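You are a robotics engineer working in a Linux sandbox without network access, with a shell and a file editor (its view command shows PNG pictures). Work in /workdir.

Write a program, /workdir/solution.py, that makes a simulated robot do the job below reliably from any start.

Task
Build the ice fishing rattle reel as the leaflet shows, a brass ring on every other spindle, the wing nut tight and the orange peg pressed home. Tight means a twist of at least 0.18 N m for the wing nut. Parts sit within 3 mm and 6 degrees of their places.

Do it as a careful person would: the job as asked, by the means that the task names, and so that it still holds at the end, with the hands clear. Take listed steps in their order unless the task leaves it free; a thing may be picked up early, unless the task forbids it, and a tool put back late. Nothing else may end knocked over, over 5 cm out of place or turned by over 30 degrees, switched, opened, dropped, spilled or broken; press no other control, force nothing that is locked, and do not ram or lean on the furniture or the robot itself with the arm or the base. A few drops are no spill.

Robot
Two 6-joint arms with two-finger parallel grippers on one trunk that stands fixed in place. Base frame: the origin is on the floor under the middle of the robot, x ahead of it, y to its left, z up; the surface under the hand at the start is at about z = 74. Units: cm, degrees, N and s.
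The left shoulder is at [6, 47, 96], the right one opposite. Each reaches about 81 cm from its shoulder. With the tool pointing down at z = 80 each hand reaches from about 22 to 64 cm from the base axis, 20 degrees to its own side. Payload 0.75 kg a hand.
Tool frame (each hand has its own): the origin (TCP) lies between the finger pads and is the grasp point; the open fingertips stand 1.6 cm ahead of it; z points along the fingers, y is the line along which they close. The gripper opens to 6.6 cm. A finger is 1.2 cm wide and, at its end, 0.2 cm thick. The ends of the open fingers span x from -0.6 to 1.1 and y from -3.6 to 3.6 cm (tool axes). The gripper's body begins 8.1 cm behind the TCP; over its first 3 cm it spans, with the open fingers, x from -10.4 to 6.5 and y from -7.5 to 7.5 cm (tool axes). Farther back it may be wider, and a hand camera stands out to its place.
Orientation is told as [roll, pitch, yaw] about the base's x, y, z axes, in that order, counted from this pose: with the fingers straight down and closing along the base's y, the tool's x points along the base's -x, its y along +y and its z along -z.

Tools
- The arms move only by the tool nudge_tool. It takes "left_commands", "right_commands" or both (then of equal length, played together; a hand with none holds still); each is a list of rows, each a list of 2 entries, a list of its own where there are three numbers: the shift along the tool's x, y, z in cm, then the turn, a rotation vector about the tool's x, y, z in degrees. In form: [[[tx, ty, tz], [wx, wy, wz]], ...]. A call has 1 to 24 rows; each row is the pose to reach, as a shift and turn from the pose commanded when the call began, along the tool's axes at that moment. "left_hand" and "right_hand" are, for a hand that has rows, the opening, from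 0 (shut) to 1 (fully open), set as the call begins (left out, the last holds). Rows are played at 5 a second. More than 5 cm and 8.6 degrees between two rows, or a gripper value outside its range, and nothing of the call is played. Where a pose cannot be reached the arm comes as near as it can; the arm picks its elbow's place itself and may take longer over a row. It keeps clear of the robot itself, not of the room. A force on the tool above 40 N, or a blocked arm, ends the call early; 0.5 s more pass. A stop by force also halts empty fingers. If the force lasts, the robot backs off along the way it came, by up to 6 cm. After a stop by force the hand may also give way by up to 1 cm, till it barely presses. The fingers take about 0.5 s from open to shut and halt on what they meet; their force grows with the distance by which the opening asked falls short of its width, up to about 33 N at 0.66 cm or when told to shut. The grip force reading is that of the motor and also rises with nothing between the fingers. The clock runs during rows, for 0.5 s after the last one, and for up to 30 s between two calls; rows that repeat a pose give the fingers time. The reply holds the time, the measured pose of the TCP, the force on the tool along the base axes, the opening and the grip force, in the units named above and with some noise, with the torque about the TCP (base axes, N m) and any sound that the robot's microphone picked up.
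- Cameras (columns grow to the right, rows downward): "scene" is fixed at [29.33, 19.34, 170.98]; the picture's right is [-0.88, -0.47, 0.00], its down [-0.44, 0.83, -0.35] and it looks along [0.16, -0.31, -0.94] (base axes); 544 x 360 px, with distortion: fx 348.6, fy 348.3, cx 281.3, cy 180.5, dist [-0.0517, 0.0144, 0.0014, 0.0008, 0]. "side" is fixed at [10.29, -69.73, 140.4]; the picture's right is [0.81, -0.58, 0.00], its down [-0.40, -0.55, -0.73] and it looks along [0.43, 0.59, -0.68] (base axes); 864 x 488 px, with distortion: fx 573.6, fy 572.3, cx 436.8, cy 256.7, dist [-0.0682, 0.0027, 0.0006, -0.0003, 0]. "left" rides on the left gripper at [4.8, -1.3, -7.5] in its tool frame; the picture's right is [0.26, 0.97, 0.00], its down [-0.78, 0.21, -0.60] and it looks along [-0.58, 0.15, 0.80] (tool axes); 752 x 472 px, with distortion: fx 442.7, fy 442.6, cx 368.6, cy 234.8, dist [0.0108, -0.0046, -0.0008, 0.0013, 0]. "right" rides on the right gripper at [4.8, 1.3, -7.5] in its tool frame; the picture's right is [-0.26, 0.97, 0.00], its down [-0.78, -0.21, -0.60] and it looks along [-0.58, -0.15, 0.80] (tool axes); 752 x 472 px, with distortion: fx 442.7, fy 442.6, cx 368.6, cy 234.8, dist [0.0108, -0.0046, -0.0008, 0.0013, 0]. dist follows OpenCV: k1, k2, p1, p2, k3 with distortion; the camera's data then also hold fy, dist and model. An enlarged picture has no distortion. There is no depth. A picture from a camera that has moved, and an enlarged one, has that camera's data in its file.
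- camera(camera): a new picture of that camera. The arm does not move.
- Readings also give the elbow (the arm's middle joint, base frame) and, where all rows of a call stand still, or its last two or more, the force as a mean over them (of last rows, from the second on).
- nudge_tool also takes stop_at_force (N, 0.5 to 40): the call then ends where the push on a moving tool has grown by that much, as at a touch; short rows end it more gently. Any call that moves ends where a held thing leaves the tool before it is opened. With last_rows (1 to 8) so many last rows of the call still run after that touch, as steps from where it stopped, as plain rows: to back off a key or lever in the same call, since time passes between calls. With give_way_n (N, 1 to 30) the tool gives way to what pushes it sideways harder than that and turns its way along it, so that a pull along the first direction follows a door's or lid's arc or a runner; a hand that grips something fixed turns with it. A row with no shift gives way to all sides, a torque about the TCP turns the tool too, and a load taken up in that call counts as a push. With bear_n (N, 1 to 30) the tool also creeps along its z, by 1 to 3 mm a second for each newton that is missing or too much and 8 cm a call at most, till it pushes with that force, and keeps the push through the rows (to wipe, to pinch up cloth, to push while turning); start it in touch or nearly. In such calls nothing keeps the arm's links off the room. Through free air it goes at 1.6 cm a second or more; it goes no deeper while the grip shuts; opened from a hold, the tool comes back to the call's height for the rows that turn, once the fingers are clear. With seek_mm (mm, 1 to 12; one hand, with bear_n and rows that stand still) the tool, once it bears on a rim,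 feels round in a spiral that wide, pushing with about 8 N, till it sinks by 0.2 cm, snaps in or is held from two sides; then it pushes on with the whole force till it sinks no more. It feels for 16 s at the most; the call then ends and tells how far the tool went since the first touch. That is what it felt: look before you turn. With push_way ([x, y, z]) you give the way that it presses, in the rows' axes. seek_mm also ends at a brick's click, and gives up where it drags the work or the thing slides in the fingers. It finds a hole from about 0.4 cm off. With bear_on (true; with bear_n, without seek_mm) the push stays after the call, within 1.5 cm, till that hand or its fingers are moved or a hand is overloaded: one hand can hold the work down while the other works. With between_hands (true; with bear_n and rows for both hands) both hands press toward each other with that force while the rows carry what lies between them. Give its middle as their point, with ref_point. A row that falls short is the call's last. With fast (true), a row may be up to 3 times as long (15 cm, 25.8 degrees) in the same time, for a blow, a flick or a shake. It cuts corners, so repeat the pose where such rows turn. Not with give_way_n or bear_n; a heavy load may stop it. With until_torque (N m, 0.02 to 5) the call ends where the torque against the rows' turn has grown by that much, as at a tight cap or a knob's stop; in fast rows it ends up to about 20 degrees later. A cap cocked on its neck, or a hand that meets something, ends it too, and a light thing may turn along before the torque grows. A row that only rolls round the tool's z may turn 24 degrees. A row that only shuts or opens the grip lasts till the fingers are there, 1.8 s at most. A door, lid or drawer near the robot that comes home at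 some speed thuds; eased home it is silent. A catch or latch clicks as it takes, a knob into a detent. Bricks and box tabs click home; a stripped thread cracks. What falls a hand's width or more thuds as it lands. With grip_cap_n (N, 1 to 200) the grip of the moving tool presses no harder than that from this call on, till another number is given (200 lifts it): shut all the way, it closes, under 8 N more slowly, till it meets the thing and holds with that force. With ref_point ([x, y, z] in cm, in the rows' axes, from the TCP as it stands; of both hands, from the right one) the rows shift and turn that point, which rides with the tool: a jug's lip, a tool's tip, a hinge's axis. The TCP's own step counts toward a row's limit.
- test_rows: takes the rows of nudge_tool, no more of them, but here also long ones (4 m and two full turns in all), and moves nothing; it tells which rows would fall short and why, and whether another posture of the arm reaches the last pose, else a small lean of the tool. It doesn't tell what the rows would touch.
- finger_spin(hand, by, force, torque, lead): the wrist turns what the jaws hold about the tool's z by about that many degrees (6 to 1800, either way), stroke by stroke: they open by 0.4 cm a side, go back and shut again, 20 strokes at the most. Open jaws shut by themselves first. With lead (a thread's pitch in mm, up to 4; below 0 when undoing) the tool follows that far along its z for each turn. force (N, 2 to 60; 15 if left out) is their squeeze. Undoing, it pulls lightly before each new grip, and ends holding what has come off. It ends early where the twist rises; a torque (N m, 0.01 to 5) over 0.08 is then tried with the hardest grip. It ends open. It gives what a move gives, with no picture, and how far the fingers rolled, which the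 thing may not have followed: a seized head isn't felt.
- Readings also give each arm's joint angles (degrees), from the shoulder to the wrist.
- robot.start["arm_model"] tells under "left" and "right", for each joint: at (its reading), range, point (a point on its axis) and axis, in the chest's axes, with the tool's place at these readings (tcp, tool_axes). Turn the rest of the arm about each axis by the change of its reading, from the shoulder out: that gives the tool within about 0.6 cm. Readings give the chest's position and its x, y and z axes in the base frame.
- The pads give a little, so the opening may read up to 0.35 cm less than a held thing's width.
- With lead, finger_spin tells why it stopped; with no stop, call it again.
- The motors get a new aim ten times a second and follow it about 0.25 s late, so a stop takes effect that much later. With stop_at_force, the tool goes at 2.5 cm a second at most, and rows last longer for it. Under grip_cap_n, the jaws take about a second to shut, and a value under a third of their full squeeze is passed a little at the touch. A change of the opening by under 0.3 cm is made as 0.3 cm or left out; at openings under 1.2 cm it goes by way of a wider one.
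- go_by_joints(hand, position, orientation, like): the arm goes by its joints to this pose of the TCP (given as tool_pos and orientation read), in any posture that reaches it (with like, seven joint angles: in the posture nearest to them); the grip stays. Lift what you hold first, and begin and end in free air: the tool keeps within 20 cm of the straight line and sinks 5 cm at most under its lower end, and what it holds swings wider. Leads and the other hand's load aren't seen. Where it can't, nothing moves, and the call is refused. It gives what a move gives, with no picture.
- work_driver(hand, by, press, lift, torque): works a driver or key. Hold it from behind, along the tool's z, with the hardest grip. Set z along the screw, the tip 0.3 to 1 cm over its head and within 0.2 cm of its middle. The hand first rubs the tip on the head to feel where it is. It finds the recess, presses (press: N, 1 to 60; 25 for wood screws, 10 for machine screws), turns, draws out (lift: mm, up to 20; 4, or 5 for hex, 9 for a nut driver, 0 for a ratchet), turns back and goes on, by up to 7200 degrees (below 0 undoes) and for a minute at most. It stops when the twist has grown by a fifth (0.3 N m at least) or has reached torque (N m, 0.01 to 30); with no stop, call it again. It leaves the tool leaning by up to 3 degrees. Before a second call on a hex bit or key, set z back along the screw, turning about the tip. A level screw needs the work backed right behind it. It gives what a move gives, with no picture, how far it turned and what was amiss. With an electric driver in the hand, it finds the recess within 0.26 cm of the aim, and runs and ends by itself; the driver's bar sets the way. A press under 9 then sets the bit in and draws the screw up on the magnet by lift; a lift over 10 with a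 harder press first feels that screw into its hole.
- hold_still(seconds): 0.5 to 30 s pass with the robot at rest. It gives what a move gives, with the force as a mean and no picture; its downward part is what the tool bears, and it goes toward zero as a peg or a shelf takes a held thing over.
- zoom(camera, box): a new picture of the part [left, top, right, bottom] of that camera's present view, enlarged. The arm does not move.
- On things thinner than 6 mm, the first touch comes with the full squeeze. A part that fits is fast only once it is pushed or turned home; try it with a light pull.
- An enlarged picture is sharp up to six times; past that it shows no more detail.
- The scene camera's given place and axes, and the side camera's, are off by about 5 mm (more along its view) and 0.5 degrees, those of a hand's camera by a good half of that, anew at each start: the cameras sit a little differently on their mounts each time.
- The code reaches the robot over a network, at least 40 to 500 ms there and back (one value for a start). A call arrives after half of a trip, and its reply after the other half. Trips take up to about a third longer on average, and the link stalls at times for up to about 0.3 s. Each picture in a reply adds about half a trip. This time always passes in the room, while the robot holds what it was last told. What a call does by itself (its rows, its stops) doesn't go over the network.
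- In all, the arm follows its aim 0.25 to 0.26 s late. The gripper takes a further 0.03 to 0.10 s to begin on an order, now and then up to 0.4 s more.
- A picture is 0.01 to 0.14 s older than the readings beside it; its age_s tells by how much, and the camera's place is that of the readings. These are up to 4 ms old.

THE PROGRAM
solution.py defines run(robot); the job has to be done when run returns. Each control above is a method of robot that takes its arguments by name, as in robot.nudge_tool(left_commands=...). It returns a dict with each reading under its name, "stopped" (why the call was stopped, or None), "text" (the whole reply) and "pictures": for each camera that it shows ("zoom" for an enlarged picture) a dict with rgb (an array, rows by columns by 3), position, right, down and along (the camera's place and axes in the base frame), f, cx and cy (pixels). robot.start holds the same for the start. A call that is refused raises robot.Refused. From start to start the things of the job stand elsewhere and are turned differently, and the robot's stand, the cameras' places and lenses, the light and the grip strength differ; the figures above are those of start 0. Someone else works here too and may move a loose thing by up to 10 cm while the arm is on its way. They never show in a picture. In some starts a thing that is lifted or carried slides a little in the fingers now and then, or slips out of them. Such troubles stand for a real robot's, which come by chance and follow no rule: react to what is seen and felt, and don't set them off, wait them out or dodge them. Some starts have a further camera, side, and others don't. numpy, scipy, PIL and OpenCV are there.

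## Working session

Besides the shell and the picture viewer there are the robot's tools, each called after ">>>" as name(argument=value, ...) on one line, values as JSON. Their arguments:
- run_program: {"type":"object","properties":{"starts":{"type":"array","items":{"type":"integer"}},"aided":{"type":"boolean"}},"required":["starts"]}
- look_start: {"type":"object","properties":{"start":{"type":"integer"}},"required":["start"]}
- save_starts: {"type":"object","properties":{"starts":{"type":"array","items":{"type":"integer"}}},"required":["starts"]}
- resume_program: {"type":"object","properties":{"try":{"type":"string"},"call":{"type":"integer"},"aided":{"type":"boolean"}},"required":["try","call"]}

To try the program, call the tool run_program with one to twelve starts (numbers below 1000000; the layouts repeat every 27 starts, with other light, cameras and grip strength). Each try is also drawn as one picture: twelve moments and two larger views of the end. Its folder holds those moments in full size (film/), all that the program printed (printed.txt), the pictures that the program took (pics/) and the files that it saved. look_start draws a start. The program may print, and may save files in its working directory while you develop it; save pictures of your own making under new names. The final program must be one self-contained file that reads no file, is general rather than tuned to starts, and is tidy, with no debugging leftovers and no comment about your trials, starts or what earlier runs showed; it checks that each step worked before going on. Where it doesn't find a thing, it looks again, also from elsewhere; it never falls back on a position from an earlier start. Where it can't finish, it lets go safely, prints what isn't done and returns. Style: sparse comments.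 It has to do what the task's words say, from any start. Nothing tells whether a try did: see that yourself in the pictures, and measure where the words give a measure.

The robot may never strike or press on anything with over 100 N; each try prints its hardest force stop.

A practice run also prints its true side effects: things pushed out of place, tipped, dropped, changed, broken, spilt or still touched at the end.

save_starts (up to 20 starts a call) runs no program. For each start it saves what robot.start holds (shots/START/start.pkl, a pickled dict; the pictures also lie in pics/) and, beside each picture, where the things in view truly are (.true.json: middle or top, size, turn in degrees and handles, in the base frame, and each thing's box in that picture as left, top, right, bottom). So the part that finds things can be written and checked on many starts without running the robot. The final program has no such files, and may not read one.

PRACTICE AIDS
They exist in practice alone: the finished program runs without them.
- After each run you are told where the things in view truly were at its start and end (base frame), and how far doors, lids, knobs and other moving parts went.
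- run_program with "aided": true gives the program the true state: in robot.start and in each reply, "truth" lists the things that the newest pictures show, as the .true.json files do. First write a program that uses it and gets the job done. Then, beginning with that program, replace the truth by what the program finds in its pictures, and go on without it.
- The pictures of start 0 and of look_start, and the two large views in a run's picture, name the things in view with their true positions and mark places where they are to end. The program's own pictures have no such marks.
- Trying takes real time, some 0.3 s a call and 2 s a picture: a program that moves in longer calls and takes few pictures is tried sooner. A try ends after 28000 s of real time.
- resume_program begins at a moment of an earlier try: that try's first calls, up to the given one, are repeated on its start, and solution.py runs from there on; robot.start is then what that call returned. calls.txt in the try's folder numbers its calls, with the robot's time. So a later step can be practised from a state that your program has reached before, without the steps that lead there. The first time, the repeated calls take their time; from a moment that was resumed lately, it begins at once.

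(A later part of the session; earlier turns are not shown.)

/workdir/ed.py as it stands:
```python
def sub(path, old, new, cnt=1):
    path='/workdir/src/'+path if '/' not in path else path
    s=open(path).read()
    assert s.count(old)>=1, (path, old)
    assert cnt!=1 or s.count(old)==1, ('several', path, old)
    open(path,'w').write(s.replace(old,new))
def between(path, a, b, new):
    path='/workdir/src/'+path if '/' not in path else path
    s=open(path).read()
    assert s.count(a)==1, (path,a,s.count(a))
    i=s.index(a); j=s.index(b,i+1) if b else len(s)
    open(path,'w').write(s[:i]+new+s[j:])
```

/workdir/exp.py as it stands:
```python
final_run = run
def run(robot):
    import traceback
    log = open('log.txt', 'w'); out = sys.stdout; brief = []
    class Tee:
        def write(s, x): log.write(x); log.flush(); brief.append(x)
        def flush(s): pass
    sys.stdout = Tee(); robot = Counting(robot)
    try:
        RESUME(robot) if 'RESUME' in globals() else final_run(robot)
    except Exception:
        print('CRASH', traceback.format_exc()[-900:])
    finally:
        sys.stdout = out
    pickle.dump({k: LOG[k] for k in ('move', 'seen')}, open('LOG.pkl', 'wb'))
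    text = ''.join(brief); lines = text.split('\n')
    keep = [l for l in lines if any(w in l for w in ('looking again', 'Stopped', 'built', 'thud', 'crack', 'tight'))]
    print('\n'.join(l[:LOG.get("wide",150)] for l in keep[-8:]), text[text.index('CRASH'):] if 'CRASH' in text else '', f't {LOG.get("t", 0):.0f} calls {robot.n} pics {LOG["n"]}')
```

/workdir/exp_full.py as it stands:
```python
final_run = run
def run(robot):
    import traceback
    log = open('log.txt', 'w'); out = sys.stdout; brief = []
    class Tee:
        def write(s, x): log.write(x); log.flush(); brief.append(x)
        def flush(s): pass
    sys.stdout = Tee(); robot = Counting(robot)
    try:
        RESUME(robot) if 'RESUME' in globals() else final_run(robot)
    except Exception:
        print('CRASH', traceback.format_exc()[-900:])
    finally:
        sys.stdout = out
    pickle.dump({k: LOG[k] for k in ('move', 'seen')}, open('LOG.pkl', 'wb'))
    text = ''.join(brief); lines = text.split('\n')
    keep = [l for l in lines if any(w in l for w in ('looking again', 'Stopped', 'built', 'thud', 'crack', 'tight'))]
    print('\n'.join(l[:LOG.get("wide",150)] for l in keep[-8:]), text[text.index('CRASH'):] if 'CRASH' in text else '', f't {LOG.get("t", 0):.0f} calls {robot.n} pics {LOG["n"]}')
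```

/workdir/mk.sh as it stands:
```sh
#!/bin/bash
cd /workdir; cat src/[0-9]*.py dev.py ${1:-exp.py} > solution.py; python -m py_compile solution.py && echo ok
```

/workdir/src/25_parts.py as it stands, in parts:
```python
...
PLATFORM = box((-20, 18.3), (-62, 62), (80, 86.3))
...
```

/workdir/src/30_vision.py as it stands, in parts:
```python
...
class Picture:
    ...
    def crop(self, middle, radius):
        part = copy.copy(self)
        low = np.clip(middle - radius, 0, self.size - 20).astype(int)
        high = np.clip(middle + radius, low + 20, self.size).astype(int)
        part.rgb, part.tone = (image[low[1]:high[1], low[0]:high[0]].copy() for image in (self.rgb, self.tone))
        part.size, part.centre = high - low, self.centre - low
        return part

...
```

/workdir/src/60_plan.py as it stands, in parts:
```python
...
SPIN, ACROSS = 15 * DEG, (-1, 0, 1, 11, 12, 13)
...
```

>>> run_program(starts=[28,29,27,30])

```text
start 28: the program ran to its end; ended at 475 s after 230 calls; force stops 0; side effects: none; picture: runs/043_start28/film.png
truly, at the start (base frame, cm): reel arm middle [37.4, 7.7, 80.5], turned -89.0 degrees; nylon spacer middle [51.0, 4.9, 74.6], turned -113.0 degrees; reel disc middle [31.4, 37.6, 75.2], turned -91.0 degrees; reel disc middle [58.1, 31.9, 75.2], turned -109.0 degrees; hub sleeve middle [25.1, 25.3, 75.6], turned -19.0 degrees; cage spindle middle [33.7, -10.5, 78.5], turned -83.0 degrees; cage spindle middle [38.1, -10.0, 78.5], turned -83.0 degrees; cage spindle middle [34.2, -14.5, 78.5], turned -83.0 degrees; cage spindle middle [38.6, -13.9, 78.5], turned -83.0 degrees; cage spindle middle [34.7, -18.5, 78.5], turned -83.0 degrees; cage spindle middle [39.1, -17.9, 78.5], turned -83.0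 degrees; rattle ring middle [50.8, -31.6, 74.6], turned -158.0 degrees; rattle ring middle [24.4, 13.5, 74.6], turned -116.0 degrees; rattle ring middle [54.8, -4.5, 74.6], turned 34.0 degrees; drag washer middle [26.3, -10.7, 76.2], turned -91.0 degrees; steel collar middle [26.3, -15.2, 76.2], turned -91.0 degrees
truly, at the end (base frame, cm): reel arm middle [37.4, 7.7, 80.5], turned -89.0 degrees; nylon spacer middle [43.6, 28.0, 74.6], turned -57.0 degrees; reel disc middle [43.6, 41.8, 75.2], turned -53.0 degrees; reel disc middle [58.1, 31.9, 75.2], turned -109.0 degrees; hub sleeve middle [25.1, 25.3, 75.6], turned -19.0 degrees; cage spindle middle [33.7, -10.5, 78.5], turned -83.0 degrees; cage spindle middle [38.1, -10.0, 78.5], turned -83.0 degrees; cage spindle middle [34.2, -14.5, 78.5], turned -83.0 degrees; cage spindle middle [38.6, -13.9, 78.5], turned -83.0 degrees; cage spindle middle [34.7, -18.5, 78.5], turned -83.0 degrees; cage spindle middle [39.1, -17.9, 78.5], turned -83.0 degrees; rattle ring middle [50.8, -31.6, 74.6], turned -158.0 degrees; rattle ring middle [24.4, 13.5, 74.6], turned -116.0 degrees; rattle ring middle [54.8, -4.5, 74.6], turned 34.0 degrees; drag washer middle [26.3, -10.7, 76.2], turned -91.0 degrees; steel collar middle [26.3, -15.2, 76.2], turned -91.0 degrees
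   t 55.3 heard: thud stopped in row 5 (left hand): the held thing left the tool; the commanded pose is now the measured one
   t 83.2 heard: thud stopped in row 11 (left hand): the held thing left the tool; the commanded pose is now the measured one
tight disc [pick t43] 0.09 <the disc slipped out of the fingers t55> [pick t80] <the disc slipped out of the fingers t83> [pick t108] 0.06 0.00 0.00 0.00 [pick t157] 0.05 0.00 0.00 0.00
tight spacer [pick t208] 0.02 <the spacer slipped out of the fingers t218> [pick t245] 0.01 <the spacer slipped out of the fingers t259> [pick t285] 0.06 0.00 0.00 0.00
tight disc [pick t332] tool[-0.07 -0.01  0.63] world[ 0.07 -0.01 -0.63] w2.85 0.01 0.00 0.00 [pick t384] 0.02 0.00 0.00 0.00 [pick t436] 0.10 0.00 0.00 0.00  t 474 calls 230 pics 46

start 29: the program ran to its end; ended at 435 s after 243 calls; force stops 0; side effects: none; picture: runs/043_start29/film.png
truly, at the start (base frame, cm): reel arm middle [51.6, 0.0, 80.5], turned 133.0 degrees; nylon spacer middle [27.4, -4.0, 74.6], turned 52.0 degrees; reel disc middle [38.5, 28.0, 75.2], turned -166.0 degrees; reel disc middle [58.1, 23.8, 75.2], turned 53.0 degrees; hub sleeve middle [26.2, 5.7, 75.6], turned -154.0 degrees; cage spindle middle [45.5, -21.8, 78.5], turned -77.0 degrees; cage spindle middle [49.7, -20.8, 78.5], turned -77.0 degrees; cage spindle middle [46.4, -25.7, 78.5], turned -77.0 degrees; cage spindle middle [50.7, -24.7, 78.5], turned -77.0 degrees; cage spindle middle [47.3, -29.6, 78.5], turned -77.0 degrees; cage spindle middle [51.6, -28.6, 78.5], turned -77.0 degrees; rattle ring middle [26.5, -21.9, 74.6], turned -177.0 degrees; rattle ring middle [63.9, -15.3, 74.6], turned 134.0 degrees; rattle ring middle [32.6, 2.8, 74.6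], turned 68.0 degrees; drag washer middle [35.0, -19.7, 76.2], turned -83.0 degrees; steel collar middle [35.6, -24.2, 76.2], turned -83.0 degrees
truly, at the end (base frame, cm): 
tight disc [pick t39] <the disc slipped out of the fingers t40> [pick t62] 0.04 0.00 0.00 0.00 [pick t103] 0.02 0.00 0.00 0.00 [pick t143] 0.06 0.00 0.00 0.00
   t 208.0 heard: thud stopped in row 9 (right hand): the held thing left the tool; the commanded pose is now the measured one
tight spacer [pick t191] 0.15 0.00 <the spacer slipped out of the fingers t208> [pick t226] 0.02 0.00 0.00 0.00 [pick t266] 0.04 0.00 0.00 0.00
tight disc [pick t314] 0.08 0.00 0.00 0.00 [pick t357] tool[ 0.18  0.01 -0.09] world[-0.15  0.12  0.06] w2.85 tool[ 0.11 -0.01  0.53] world[-0.02 -0.   -0.54] w2.85 0.02 0.00 [pick t401] 0.07 0.00 0.00 0.00  t 435 calls 243 pics 55

start 27: the program ran to its end; ended at 441 s after 245 calls; force stops 0; side effects: none; picture: runs/043_start27/film.png
truly, at the start (base frame, cm): reel arm middle [47.4, -9.6, 80.5], turned -82.0 degrees; nylon spacer middle [42.9, 7.4, 74.6], turned 10.0 degrees; reel disc middle [46.1, 21.3, 75.2], turned -91.0 degrees; reel disc middle [61.9, 16.7, 75.2], turned 3.0 degrees; hub sleeve middle [33.1, 9.2, 75.6], turned -179.0 degrees; cage spindle middle [55.8, -26.4, 78.5], turned -95.0 degrees; cage spindle middle [60.2, -26.8, 78.5], turned -95.0 degrees; cage spindle middle [55.4, -30.4, 78.5], turned -95.0 degrees; cage spindle middle [59.8, -30.8, 78.5], turned -95.0 degrees; cage spindle middle [55.1, -34.4, 78.5], turned -95.0 degrees; cage spindle middle [59.5, -34.8, 78.5], turned -95.0 degrees; rattle ring middle [59.5, -18.3, 74.6], turned 106.0 degrees; rattle ring middle [65.8, -13.3, 74.6], turned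 -169.0 degrees; rattle ring middle [64.9, -23.7, 74.6], turned 8.0 degrees; drag washer middle [36.2, -14.8, 76.2], turned -91.0 degrees; steel collar middle [36.2, -19.3, 76.2], turned -91.0 degrees
truly, at the end (base frame, cm): reel arm middle [47.4, -9.6, 80.5], turned -82.0 degrees; nylon spacer middle [48.2, 41.5, 74.6], turned -2.0 degrees; reel disc middle [44.0, 23.9, 75.2], turned -92.0 degrees; reel disc middle [61.9, 16.7, 75.2], turned 3.0 degrees; hub sleeve middle [33.1, 9.2, 75.6], turned -179.0 degrees; cage spindle middle [55.8, -26.4, 78.5], turned -95.0 degrees; cage spindle middle [60.2, -26.8, 78.5], turned -95.0 degrees; cage spindle middle [55.4, -30.4, 78.5], turned -95.0 degrees; cage spindle middle [59.8, -30.8, 78.5], turned -95.0 degrees; cage spindle middle [55.1, -34.4, 78.5], turned -95.0 degrees; cage spindle middle [59.5, -34.8, 78.5], turned -95.0 degrees; rattle ring middle [59.5, -18.3, 74.6], turned 106.0 degrees; rattle ring middle [65.8, -13.3, 74.6], turned -169.0 degrees; rattle ring middle [64.9, -23.7, 74.6], turned 8.0 degrees; drag washer middle [36.2, -14.8, 76.2], turned -91.0 degrees; steel collar middle [36.2, -19.3, 76.2], turned -91.0 degrees
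   t 43.6 heard: thud stopped in row 7 (left hand): the held thing left the tool; the commanded pose is now the measured one
tight disc [pick t41] <the disc slipped out of the fingers t44> [pick t67] 0.05 0.00 0.00 0.00 [pick t113] 0.05 0.00 0.00 tool[0.06 0.   0.32] world[-0.    0.   -0.33] w2.9 [pick t157] 0.03 0.01 0.00 tool[ 0.   -0.    0.37] world[-0.01  0.   -0.37] w2.84
tight spacer [pick t201] 0.03 0.00 0.00 <the spacer slipped out of the fingers t223> <the spacer is not where it was t241> [pick t260] tool[0.15 0.   0.02] world[-0.13  0.05 -0.04] w2.04 0.00 0.00 0.00
tight disc [pick t305] 0.04 tool[-0.    0.01  0.2 ] world[ 0.    0.01 -0.2 ] w2.9 0.01 0.00 [pick t350] 0.11 0.00 0.00 0.00 [pick t398] <the disc slipped out of the fingers t399> [pick t425] <the disc slipped out of the fingers t431>  t 438 calls 245 pics 48

start 30: the program ran to its end; ended at 491 s after 231 calls; force stops 0; side effects: none; picture: runs/043_start30/film.png
truly, at the start (base frame, cm): reel arm middle [34.4, 7.4, 80.5], turned -88.0 degrees; nylon spacer middle [55.2, 4.8, 74.6], turned -142.0 degrees; reel disc middle [27.7, 38.8, 75.2], turned 9.0 degrees; reel disc middle [47.7, 36.6, 75.2], turned -122.0 degrees; hub sleeve middle [25.6, 26.4, 75.6], turned 149.0 degrees; cage spindle middle [48.2, -9.4, 78.5], turned -97.0 degrees; cage spindle middle [52.6, -9.9, 78.5], turned -97.0 degrees; cage spindle middle [47.7, -13.4, 78.5], turned -97.0 degrees; cage spindle middle [52.1, -13.9, 78.5], turned -97.0 degrees; cage spindle middle [47.3, -17.4, 78.5], turned -97.0 degrees; cage spindle middle [51.7, -17.9, 78.5], turned -97.0 degrees; rattle ring middle [41.1, -9.2, 74.6], turned -51.0 degrees; rattle ring middle [31.7, -34.2, 74.6], turned 173.0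 degrees; rattle ring middle [46.0, 9.4, 74.6], turned -170.0 degrees; drag washer middle [25.9, -12.8, 76.2], turned -100.0 degrees; steel collar middle [25.1, -17.3, 76.2], turned -100.0 degrees
truly, at the end (base frame, cm): reel arm middle [34.4, 7.4, 80.5], turned -88.0 degrees; nylon spacer middle [50.2, 21.4, 74.6], turned -169.0 degrees; reel disc middle [30.3, 37.8, 75.2], turned -6.0 degrees; reel disc middle [47.7, 36.6, 75.2], turned -122.0 degrees; hub sleeve middle [25.6, 26.4, 75.6], turned 149.0 degrees; cage spindle middle [48.2, -9.4, 78.5], turned -97.0 degrees; cage spindle middle [52.6, -9.9, 78.5], turned -97.0 degrees; cage spindle middle [47.7, -13.4, 78.5], turned -97.0 degrees; cage spindle middle [52.1, -13.9, 78.5], turned -97.0 degrees; cage spindle middle [47.3, -17.4, 78.5], turned -97.0 degrees; cage spindle middle [51.7, -17.9, 78.5], turned -97.0 degrees; rattle ring middle [41.1, -9.2, 74.6], turned -51.0 degrees; rattle ring middle [31.7, -34.2, 74.6], turned 173.0 degrees; rattle ring middle [46.0, 9.4, 74.6], turned -170.0 degrees; drag washer middle [25.9, -12.8, 76.2], turned -100.0 degrees; steel collar middle [25.1, -17.3, 76.2], turned -100.0 degrees
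tight disc [pick t41] 0.07 0.00 0.00 0.00 [pick t85] 0.04 0.01 0.00 0.00 [pick t129] 0.05 0.00 0.00 0.00
tight spacer [pick t176] 0.00 0.00 0.00 0.00 [pick t227] 0.05 0.00 0.00 0.00 [pick t276] 0.05 0.00 0.00 0.00
   t 377.8 heard: thud stopped in row 5 (left hand): the held thing left the tool; the commanded pose is now the measured one
tight disc [pick t325] 0.05 0.00 0.00 0.00 [pick t372] <the disc slipped out of the fingers t378> [pick t405] 0.06 0.00 0.00 0.00 [pick t454] 0.03 tool[-0.05 -0.01  0.29] world[-0.01 -0.   -0.29] w2.85 0.01 0.00  t 490 calls 231 pics 58
```

```bash
cd /workdir
ls runs/042_start29/pics | tail -60 | grep png | tr '\n' ' '; python - <<'EOF'
from PIL import Image
im=Image.open('runs/042_start29/over2.jpg');print(im.size)
im.crop((550,300,1050,620)).resize((1000,640)).save('v/a.jpg')
EOF
```

```text
456_left.png 459_right.png 461_right.png 463_right.png 466_right.png 468_right.png 470_right.png 473_scene.png 474_zoom.png 475_zoom.png 476_zoom.png 477_zoom.png 478_zoom.png 479_zoom.png 480_zoom.png 481_zoom.png 482_zoom.png 483_zoom.png 485_left.png 487_left.png 489_left.png 491_left.png 493_left.png 495_left.png 498_right.png 500_right.png 502_right.png 504_right.png 507_right.png 509_right.png (1364, 814)
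```

View /workdir/v/a.jpg

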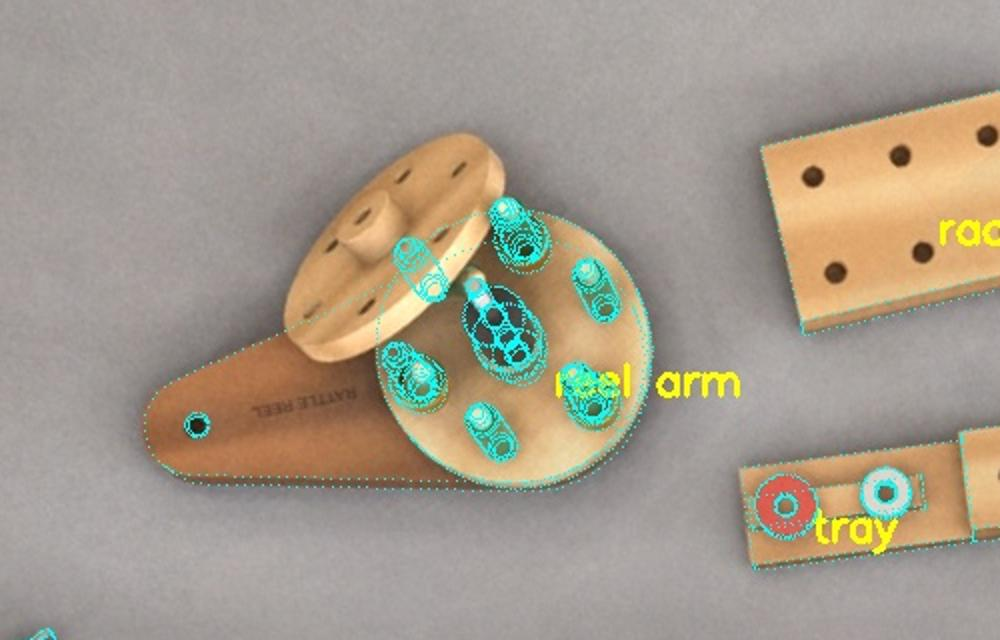

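```bash
cd /workdir && ./mk.sh && wc -l src/*.py dev.py exp.py solution.py
```

```text
ok
   122 src/10_geom.py
   152 src/20_models.py
    78 src/25_parts.py
   129 src/30_vision.py
   162 src/35_filter.py
   201 src/40_arm.py
    75 src/50_bench.py
   188 src/55_survey.py
   206 src/60_plan.py
   230 src/70_moves.py
   311 src/80_job.py
    13 src/90_run.py
    93 src/kin0.py
   105 src/vis0.py
   121 dev.py
    18 exp.py
  2006 solution.py
  4210 total
```

```bash
cd /workdir && cat src/10_geom.py src/20_models.py src/25_parts.py
```

```text
"""Builds the rattle reel with both arms, guided by fitting the parts' shapes to the cameras' pictures.

Lengths are in cm and angles in radians; a pose is a 4 x 4 matrix.
"""
import collections
import contextlib
import copy
import functools
import itertools

import cv2
import numpy as np
from scipy.spatial import ConvexHull, cKDTree

DEG = np.pi / 180
UP = np.array([0., 0., 1.])
TABLE = 74.0


class Trouble(Exception):
    """A step did not work out; the suspect is a thing that may not be where it was thought to be."""

    def __init__(self, message, suspect=None):
        super().__init__(message)
        self.suspect = suspect


# ---------------------------------------------------------------- geometry

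def expm(v):
    return cv2.Rodrigues(np.asarray(v, float))[0]


def logm(R):
    v = np.array([R[2, 1] - R[1, 2], R[0, 2] - R[2, 0], R[1, 0] - R[0, 1]]) / 2
    s = np.linalg.norm(v)
    angle = np.arctan2(s, (np.trace(R) - 1) / 2)
    return v * angle / max(s, 1e-12) if angle < 3 else cv2.Rodrigues(np.array(R))[0].ravel()


def ry(a):
    c, s = np.cos(a), np.sin(a)
    return np.array([[c, 0, s], [0, 1, 0], [-s, 0, c]])


def rz(a):
    c, s = np.cos(a), np.sin(a)
    return np.array([[c, -s, 0], [s, c, 0], [0, 0, 1]])


def pose(p=(0, 0, 0), R=None):
    T = np.eye(4)
    T[:3, 3] = p
    if R is not None:
        T[:3, :3] = R
    return T


def inv(T):
    return pose(-T[:3, :3].T @ T[:3, 3], T[:3, :3].T)


def apply(T, P):
    return np.asarray(P, float) @ T[:3, :3].T + T[:3, 3]


def bump(T, x):
    return T @ pose(x[:3], expm(x[3:6]))


def offset(A, B):
    """The x for which bump(A, x) is B."""
    D = inv(A) @ B
    return np.r_[D[:3, 3], logm(D[:3, :3])]


def shifted(T, d):
    return pose(T[:3, 3] + d, T[:3, :3])


def unit(v):
    return v / (np.linalg.norm(v, axis=-1, keepdims=True) + 1e-12)


def turn_onto(a, b):
    w = np.cross(unit(a), unit(b))
    return expm(unit(w) * np.arctan2(np.linalg.norm(w), unit(a) @ unit(b)))


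def wrap(a, period=2 * np.pi):
    return (a + period / 2) % period - period / 2


def bearing(v):
    return np.arctan2(v[1], v[0])


def heading(a):
    return np.array([np.cos(a), np.sin(a), 0.])


def lean(T):
    return np.arccos(np.clip(T[2, 2], -1, 1))


def yaw_of(T):
    return bearing((turn_onto(T[:3, 2], UP) @ T[:3, :3])[:, 0])


def upright(x, y, z, yaw=0.):
    return pose((x, y, z), rz(yaw))


def spaced(a, b, step):
    return np.linspace(a, b, int(np.ceil(np.linalg.norm(np.subtract(b, a)) / step)) + 1)


def facing(azimuth, tilt):
    """Tool axes: fingers down, then tipped forward by tilt toward the azimuth."""
    return rz(azimuth) @ ry(np.pi - tilt)


# ---------------------------------------------------------------- shapes

class Lathe:
    """A turned solid about z: outer and inner profile as (radius, height), and six holes on a circle."""

    def __init__(self, outer, inner=None, holes=None):
        self.outer = np.array(outer, float)
        self.inner = None if inner is None else np.array(inner, float)
        self.holes = None if holes is None else np.array(holes, float)
        self.radius, self.low, self.high = self.outer[:, 0].max(), self.outer[0, 1], self.outer[-1, 1]
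        circles = [(0, 0, r, z) for r, z in list(outer) + list(inner or [])]
        circles += [(x, y, r, z) for x, y, _ in HOLES for r, z in holes or []]
        P, D = [], []
        for x, y, r, z in circles:
            a = np.linspace(0, 2 * np.pi, int(18 + 26 * r), endpoint=False)
            P.append(np.c_[x + r * np.cos(a), y + r * np.sin(a), z + 0 * a])
            D.append(np.c_[-np.sin(a), np.cos(a), 0 * a])
        self.creases = np.vstack(P), np.vstack(D)
        profile = np.vstack([spaced(a, b, .6)[1:] for a, b in zip(self.outer[:-1], self.outer[1:])] + [outer[0]])
        self.skin = np.array([r * heading(a) + z * UP for r, z in profile for a in spaced(0, 2 * np.pi, .55 / r)[1:]])

    def inside(self, P, e=.012):
        z, r = P[..., 2], np.hypot(P[..., 0], P[..., 1])
        rs, zs = self.outer.T
        m = (z > self.low + e) & (z < self.high - e)
        m &= r < np.minimum(np.interp(z + e, zs, rs), np.interp(z - e, zs, rs)) - e
        if self.inner is not None:
            m &= r > np.interp(z, self.inner[:, 1], self.inner[:, 0]) + e
        if self.holes is not None:
            a = wrap(np.arctan2(P[..., 1], P[..., 0]), np.pi / 3)
            m &= np.hypot(r * np.cos(a) - CAGE, r * np.sin(a)) > np.interp(z, self.holes[:, 1], self.holes[:, 0]) + e
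        return m

    def hides(self, P, eye):
        d = eye - P + 1e-9
        a, b = (d[:, :2] ** 2).sum(1), (P[:, :2] * d[:, :2]).sum(1)
        root = np.sqrt(np.maximum(b * b - a * ((P[:, :2] ** 2).sum(1) - self.radius ** 2), 0))
        u, v = (self.low - P[:, 2]) / d[:, 2], (self.high - P[:, 2]) / d[:, 2]
        t0 = np.maximum(np.maximum((-b - root) / a, np.minimum(u, v)), 0)
        t1 = np.minimum(np.minimum((-b + root) / a, np.maximum(u, v)), 1)
        hit = t1 > t0
        if hit.any():
            t = t0[hit, None] + (t1 - t0)[hit, None] * RAY_STEPS
            hit[hit] = self.inside(P[hit, None] + d[hit, None] * t[..., None]).any(1)
        return hit

    def edges(self, eye):
        P, D = [self.creases[0]], [self.creases[1]]
        for (r0, z0), (r1, z1) in zip(self.outer[:-1], self.outer[1:]):
            c = (r0 + (r1 - r0) * (eye[2] - z0) / (z1 - z0)) / (np.hypot(eye[0], eye[1]) + 1e-9)
            if z1 - z0 < .19 or abs(c) >= 1:
                continue
            t = np.linspace(.1, .9, int(2 + 6 * (z1 - z0)))[:, None]
            for side in (1, -1):
                h = heading(bearing(eye) + side * np.arccos(c))
                a, b = r0 * h + z0 * UP, r1 * h + z1 * UP
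                P.append(a + t * (b - a))
                D.append(0 * t + unit(b - a))
        return np.vstack(P), np.vstack(D)


class Block:
    """The convex hull of some corners."""

    def __init__(self, corners, density=3., slack=.012):
        self.corners, self.slack = np.array(corners, float), slack
        hull = ConvexHull(self.corners)
        self.planes = np.unique(hull.equations.round(6), axis=0)
        P, D, N = [], [], []
        for i, (face, others) in enumerate(zip(hull.simplices, hull.neighbors)):
            for k, j in enumerate(others):
                normals = hull.equations[[i, j], :3]
                if j > i and normals[0] @ normals[1] < .9995:
                    a, b = self.corners[np.delete(face, k)]
                    n = int(np.ceil(np.linalg.norm(b - a) * density))
                    P += [a + (b - a) * (m + .5) / n for m in range(n)]
                    D += [unit(b - a)] * n
                    N += [normals] * n
        self.points, self.ways, self.normals = np.array(P), np.array(D), np.array(N)
        self.sharp = (self.normals[:, 0] * self.normals[:, 1]).sum(1) < .8
        low, high = self.corners.min(0), self.corners.max(0)
        top = np.array(list(itertools.product(spaced(low[0], high[0], .8), spaced(low[1], high[1], .8), high[2:])))
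        self.skin = np.vstack([self.points[::max(1, int(density / 1.5))], top[self.distance(top) < .01]])

    def distance(self, P):
        return (P @ self.planes[:, :3].T + self.planes[:, 3]).max(-1)

    def hides(self, P, eye):
        depth = P @ self.planes[:, :3].T + self.planes[:, 3] + self.slack
        rate = (eye - P) @ self.planes[:, :3].T + 1e-12
        t = -depth / rate
        return np.where(rate < 0, t, 0).max(1).clip(0) < np.where(rate > 0, t, 1).min(1).clip(max=1)

    def edges(self, eye):
        front = np.einsum('ijk,ik->ij', self.normals, eye - self.points) > 0
        use = (front[:, 0] != front[:, 1]) | (self.sharp & front[:, 0])
        return self.points[use], self.ways[use]


class Pit:
    """The mouth of a blind hole: it shows an edge and hides nothing."""
    skin = np.zeros((0, 3))

    def __init__(self, circles):
        self.creases = Lathe(circles).creases

    def hides(self, P, eye):
        return np.zeros(len(P), bool)

    def edges(self, eye):
        return self.creases


class Group:
    """Several shapes, each at its pose."""

    def __init__(self, *members):
        self.members = [m if isinstance(m, tuple) else (m, np.eye(4)) for m in members]

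    def skin(self):
        return np.vstack([apply(T, shape.skin) for shape, T in self.members])

    def hides(self, P, eye):
        hidden = np.zeros(len(P), bool)
        for shape, T in self.members:
            back = inv(T)
            hidden |= shape.hides(apply(back, P), apply(back, eye))
        return hidden

    def edges(self, eye):
        found = [(shape.edges(apply(inv(T), eye)), T) for shape, T in self.members]
        return np.vstack([apply(T, e[0]) for e, T in found]), np.vstack([e[1] @ T[:3, :3].T for e, T in found])


def box(xs, ys, zs):
    return Block(list(itertools.product(xs, ys, zs)))


def bore(r, h, c, way=1):
    return [(r + way * c, 0), (r, c), (r, h - c), (r + way * c, h)]


def tube(outer, inner, h, c_outer, c_inner):
    return Lathe(bore(outer, h, c_outer, -1), bore(inner, h, c_inner))


RAY_STEPS = np.r_[np.geomspace(.005, .1, 7), np.linspace(.16, .98, 13)]
CAGE = 4.4
HOLES = [CAGE * heading(k * np.pi / 3) for k in range(6)]


def section(xs, ys, z):
    return list(itertools.product(xs, ys, [z]))


FULL_OPENING = 6.6
FINGERTIP = np.array([.27, 0, 1.6])
FINGER = Block(section((-.23, .77), (0, .2), 1.6) + section((-1.92, 1.76), (.48, 2.3), -3.3), 5)
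KNUCKLE = Block(section((-1.92, 1.76), (.48, 2.3), -3.3) + section((-2.7, 2.9), (.6, 2.7), -4.6)
                + section((-2.7, 2.9), (.7, 2.7), -5.8) + section((-2, 2), (.8, 2.7), -7.3))
HOUSING = [box((-2, 2.1), (-7.5, 7.5), (-9.8, -7.2)), box((2, 6.5), (-2.4, 2.4), (-9.4, -7)),
           box((-4.2, 3.2), (-4, 4), (-23, -8.3)),
           Block([(x, y, z) for y in (-2.7, 2.7)
                  for x, z in ((-10.3, -9.1), (-11.5, -11.6), (-7.5, -13.7), (-4, -11), (-4, -13.3))])]


def jaws(width, shapes=(FINGER, KNUCKLE)):
    return [(shape, pose((0, s * width / 2, 0), np.diag([1, s, 1]))) for s in (1, -1) for shape in shapes]


def at_height(z):
    return pose((0, 0, z))


TAIL = 14.8
BOARD = Block([x * heading(0) + r * heading(a) + z * UP for x, r, n in ((0, 5.5, 48), (15, 2.2, 18))
               for a in np.arange(n) * 2 * np.pi / n for z in (.22, 2)], 2.5, slack=.15)
AXLE = Lathe([(.39, 2), (.39, 11.25), (.4, 12.85), (.3, 13)])
SOCKET = Pit([(.415, 1.88), (.535, 2)])
BASE = Group(BOARD, AXLE, (SOCKET, pose((TAIL, 0, 0))))
SPACER = tube(1.1, .44, 1.2, .05, .1)
DISC = Lathe([(6, 0), (6, 1), (1.5, 1.001), (1.5, 2.35), (1.45, 2.4)], bore(.44, 2.4, .1), bore(.44, 1, .12))
SLEEVE = tube(1.3, .44, 3.15, .05, .1)
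SPINDLE = Lathe([(.25, 0), (.4, .15), (.4, .899), (.6, .9), (.7, 1), (.7, 5.4), (.6, 5.5), (.4, 5.501), (.4, 6.25),
                 (.25, 6.4)])
RING = tube(1.15, .82, 1.2, .05, .08)
WASHER = tube(1.4, .44, .4, .04, .06)
COLLAR = tube(1.1, .44, .5, .04, .08)
BOSS = 1.7
WING = [(.84, .16), (1.2, .2), (1.91, 1.12), (1.96, 1.7), (1.61, 1.98), (1.11, 1.75), (.65, 1)]
NUT = Group(Lathe([(.9, 0), (.765, 1.02)], [(.435, 0), (.435, 1.02)]),
            *[Block([(s * x, y, z) for x, z in WING for y in (-.16, .16)], 6) for s in (1, -1)])
PEG = Lathe([(.27, 0), (.4, .16), (.4, 1.399), (.8, 1.4), (.8, 3.6), (.4, 4), (.4, 4.4), (.8, 4.8), (.8, 5.1),
             (.63, 5.25)])
RACK = box((-6, 6), (-4, 4), (0, 2.2))
TRAY = Group(box((-1.85, 8.15), (-2.2, 2.2), (0, 1.2)), box((-1.65, 6.15), (-.67, .67), (1.2, 2)),
             box((8.15, 12.15), (-2.2, 2.2), (0, 2.8)))

RACK_SEATS = [pose((x, y, 1.3)) for x in (-4, 0, 4) for y in (-2.2, 2.2)]
TRAY_SEATS = {'washer': pose((0, 0, 2)), 'collar': pose((4.5, 0, 2))}
LEAFLET = Block([(x, y, z) for y in (-21.5, 21.5) for x, z in ((0, 0), (15, 28), (22, 28), (22, 0))])
PLATFORM = box((-20, 18.3), (-62, 62), (80, 86.3))

FINISHED = Group(BOARD, Lathe([(6, 3.2), (6, 9.8), (1.5, 9.81), (1.5, 12), (2, 14.2), (.3, 14.21)]))


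def on_side(shape):
    return at_height(shape.radius) @ pose(R=ry(np.pi / 2)) @ at_height(-shape.high / 2)


STANDING = np.eye(4)
# grip: how high above the part's foot the fingertips take it; period: the turn after which it looks the same;
# lies: the ways in which it can rest on the bench
Kind = collections.namedtuple('Kind', 'name shape colour width grip period lies', defaults=('', 0, 0, 0, [STANDING]))
KINDS = {k.name: k for k in (
    Kind('reel arm', BASE, 'tan', .8, 6.5, 2 * np.pi),
    Kind('disc', DISC, 'tan', 3, 1.15, np.pi / 3),
    Kind('rack', RACK, 'tan', period=np.pi),
    Kind('tray', TRAY, 'tan', period=2 * np.pi),
    Kind('peg', PEG, 'red', 1.6, 2.4, lies=[on_side(PEG)]),
    Kind('spindle', SPINDLE, 'green', 1.4, 3.5, lies=[on_side(SPINDLE), STANDING]),
    Kind('spacer', SPACER, 'white', 2.2, .1),
    Kind('sleeve', SLEEVE, 'black', 2.6, 1.2, lies=[STANDING, on_side(SLEEVE)]),
    Kind('ring', RING, 'brass', 2.3, .1),
    Kind('washer', WASHER, 'red', 2.8, -.55),
    Kind('collar', COLLAR, 'steel', 2.2, -.55),
    Kind('wing nut', NUT, 'steel', 3.9, .15, np.pi))}
```

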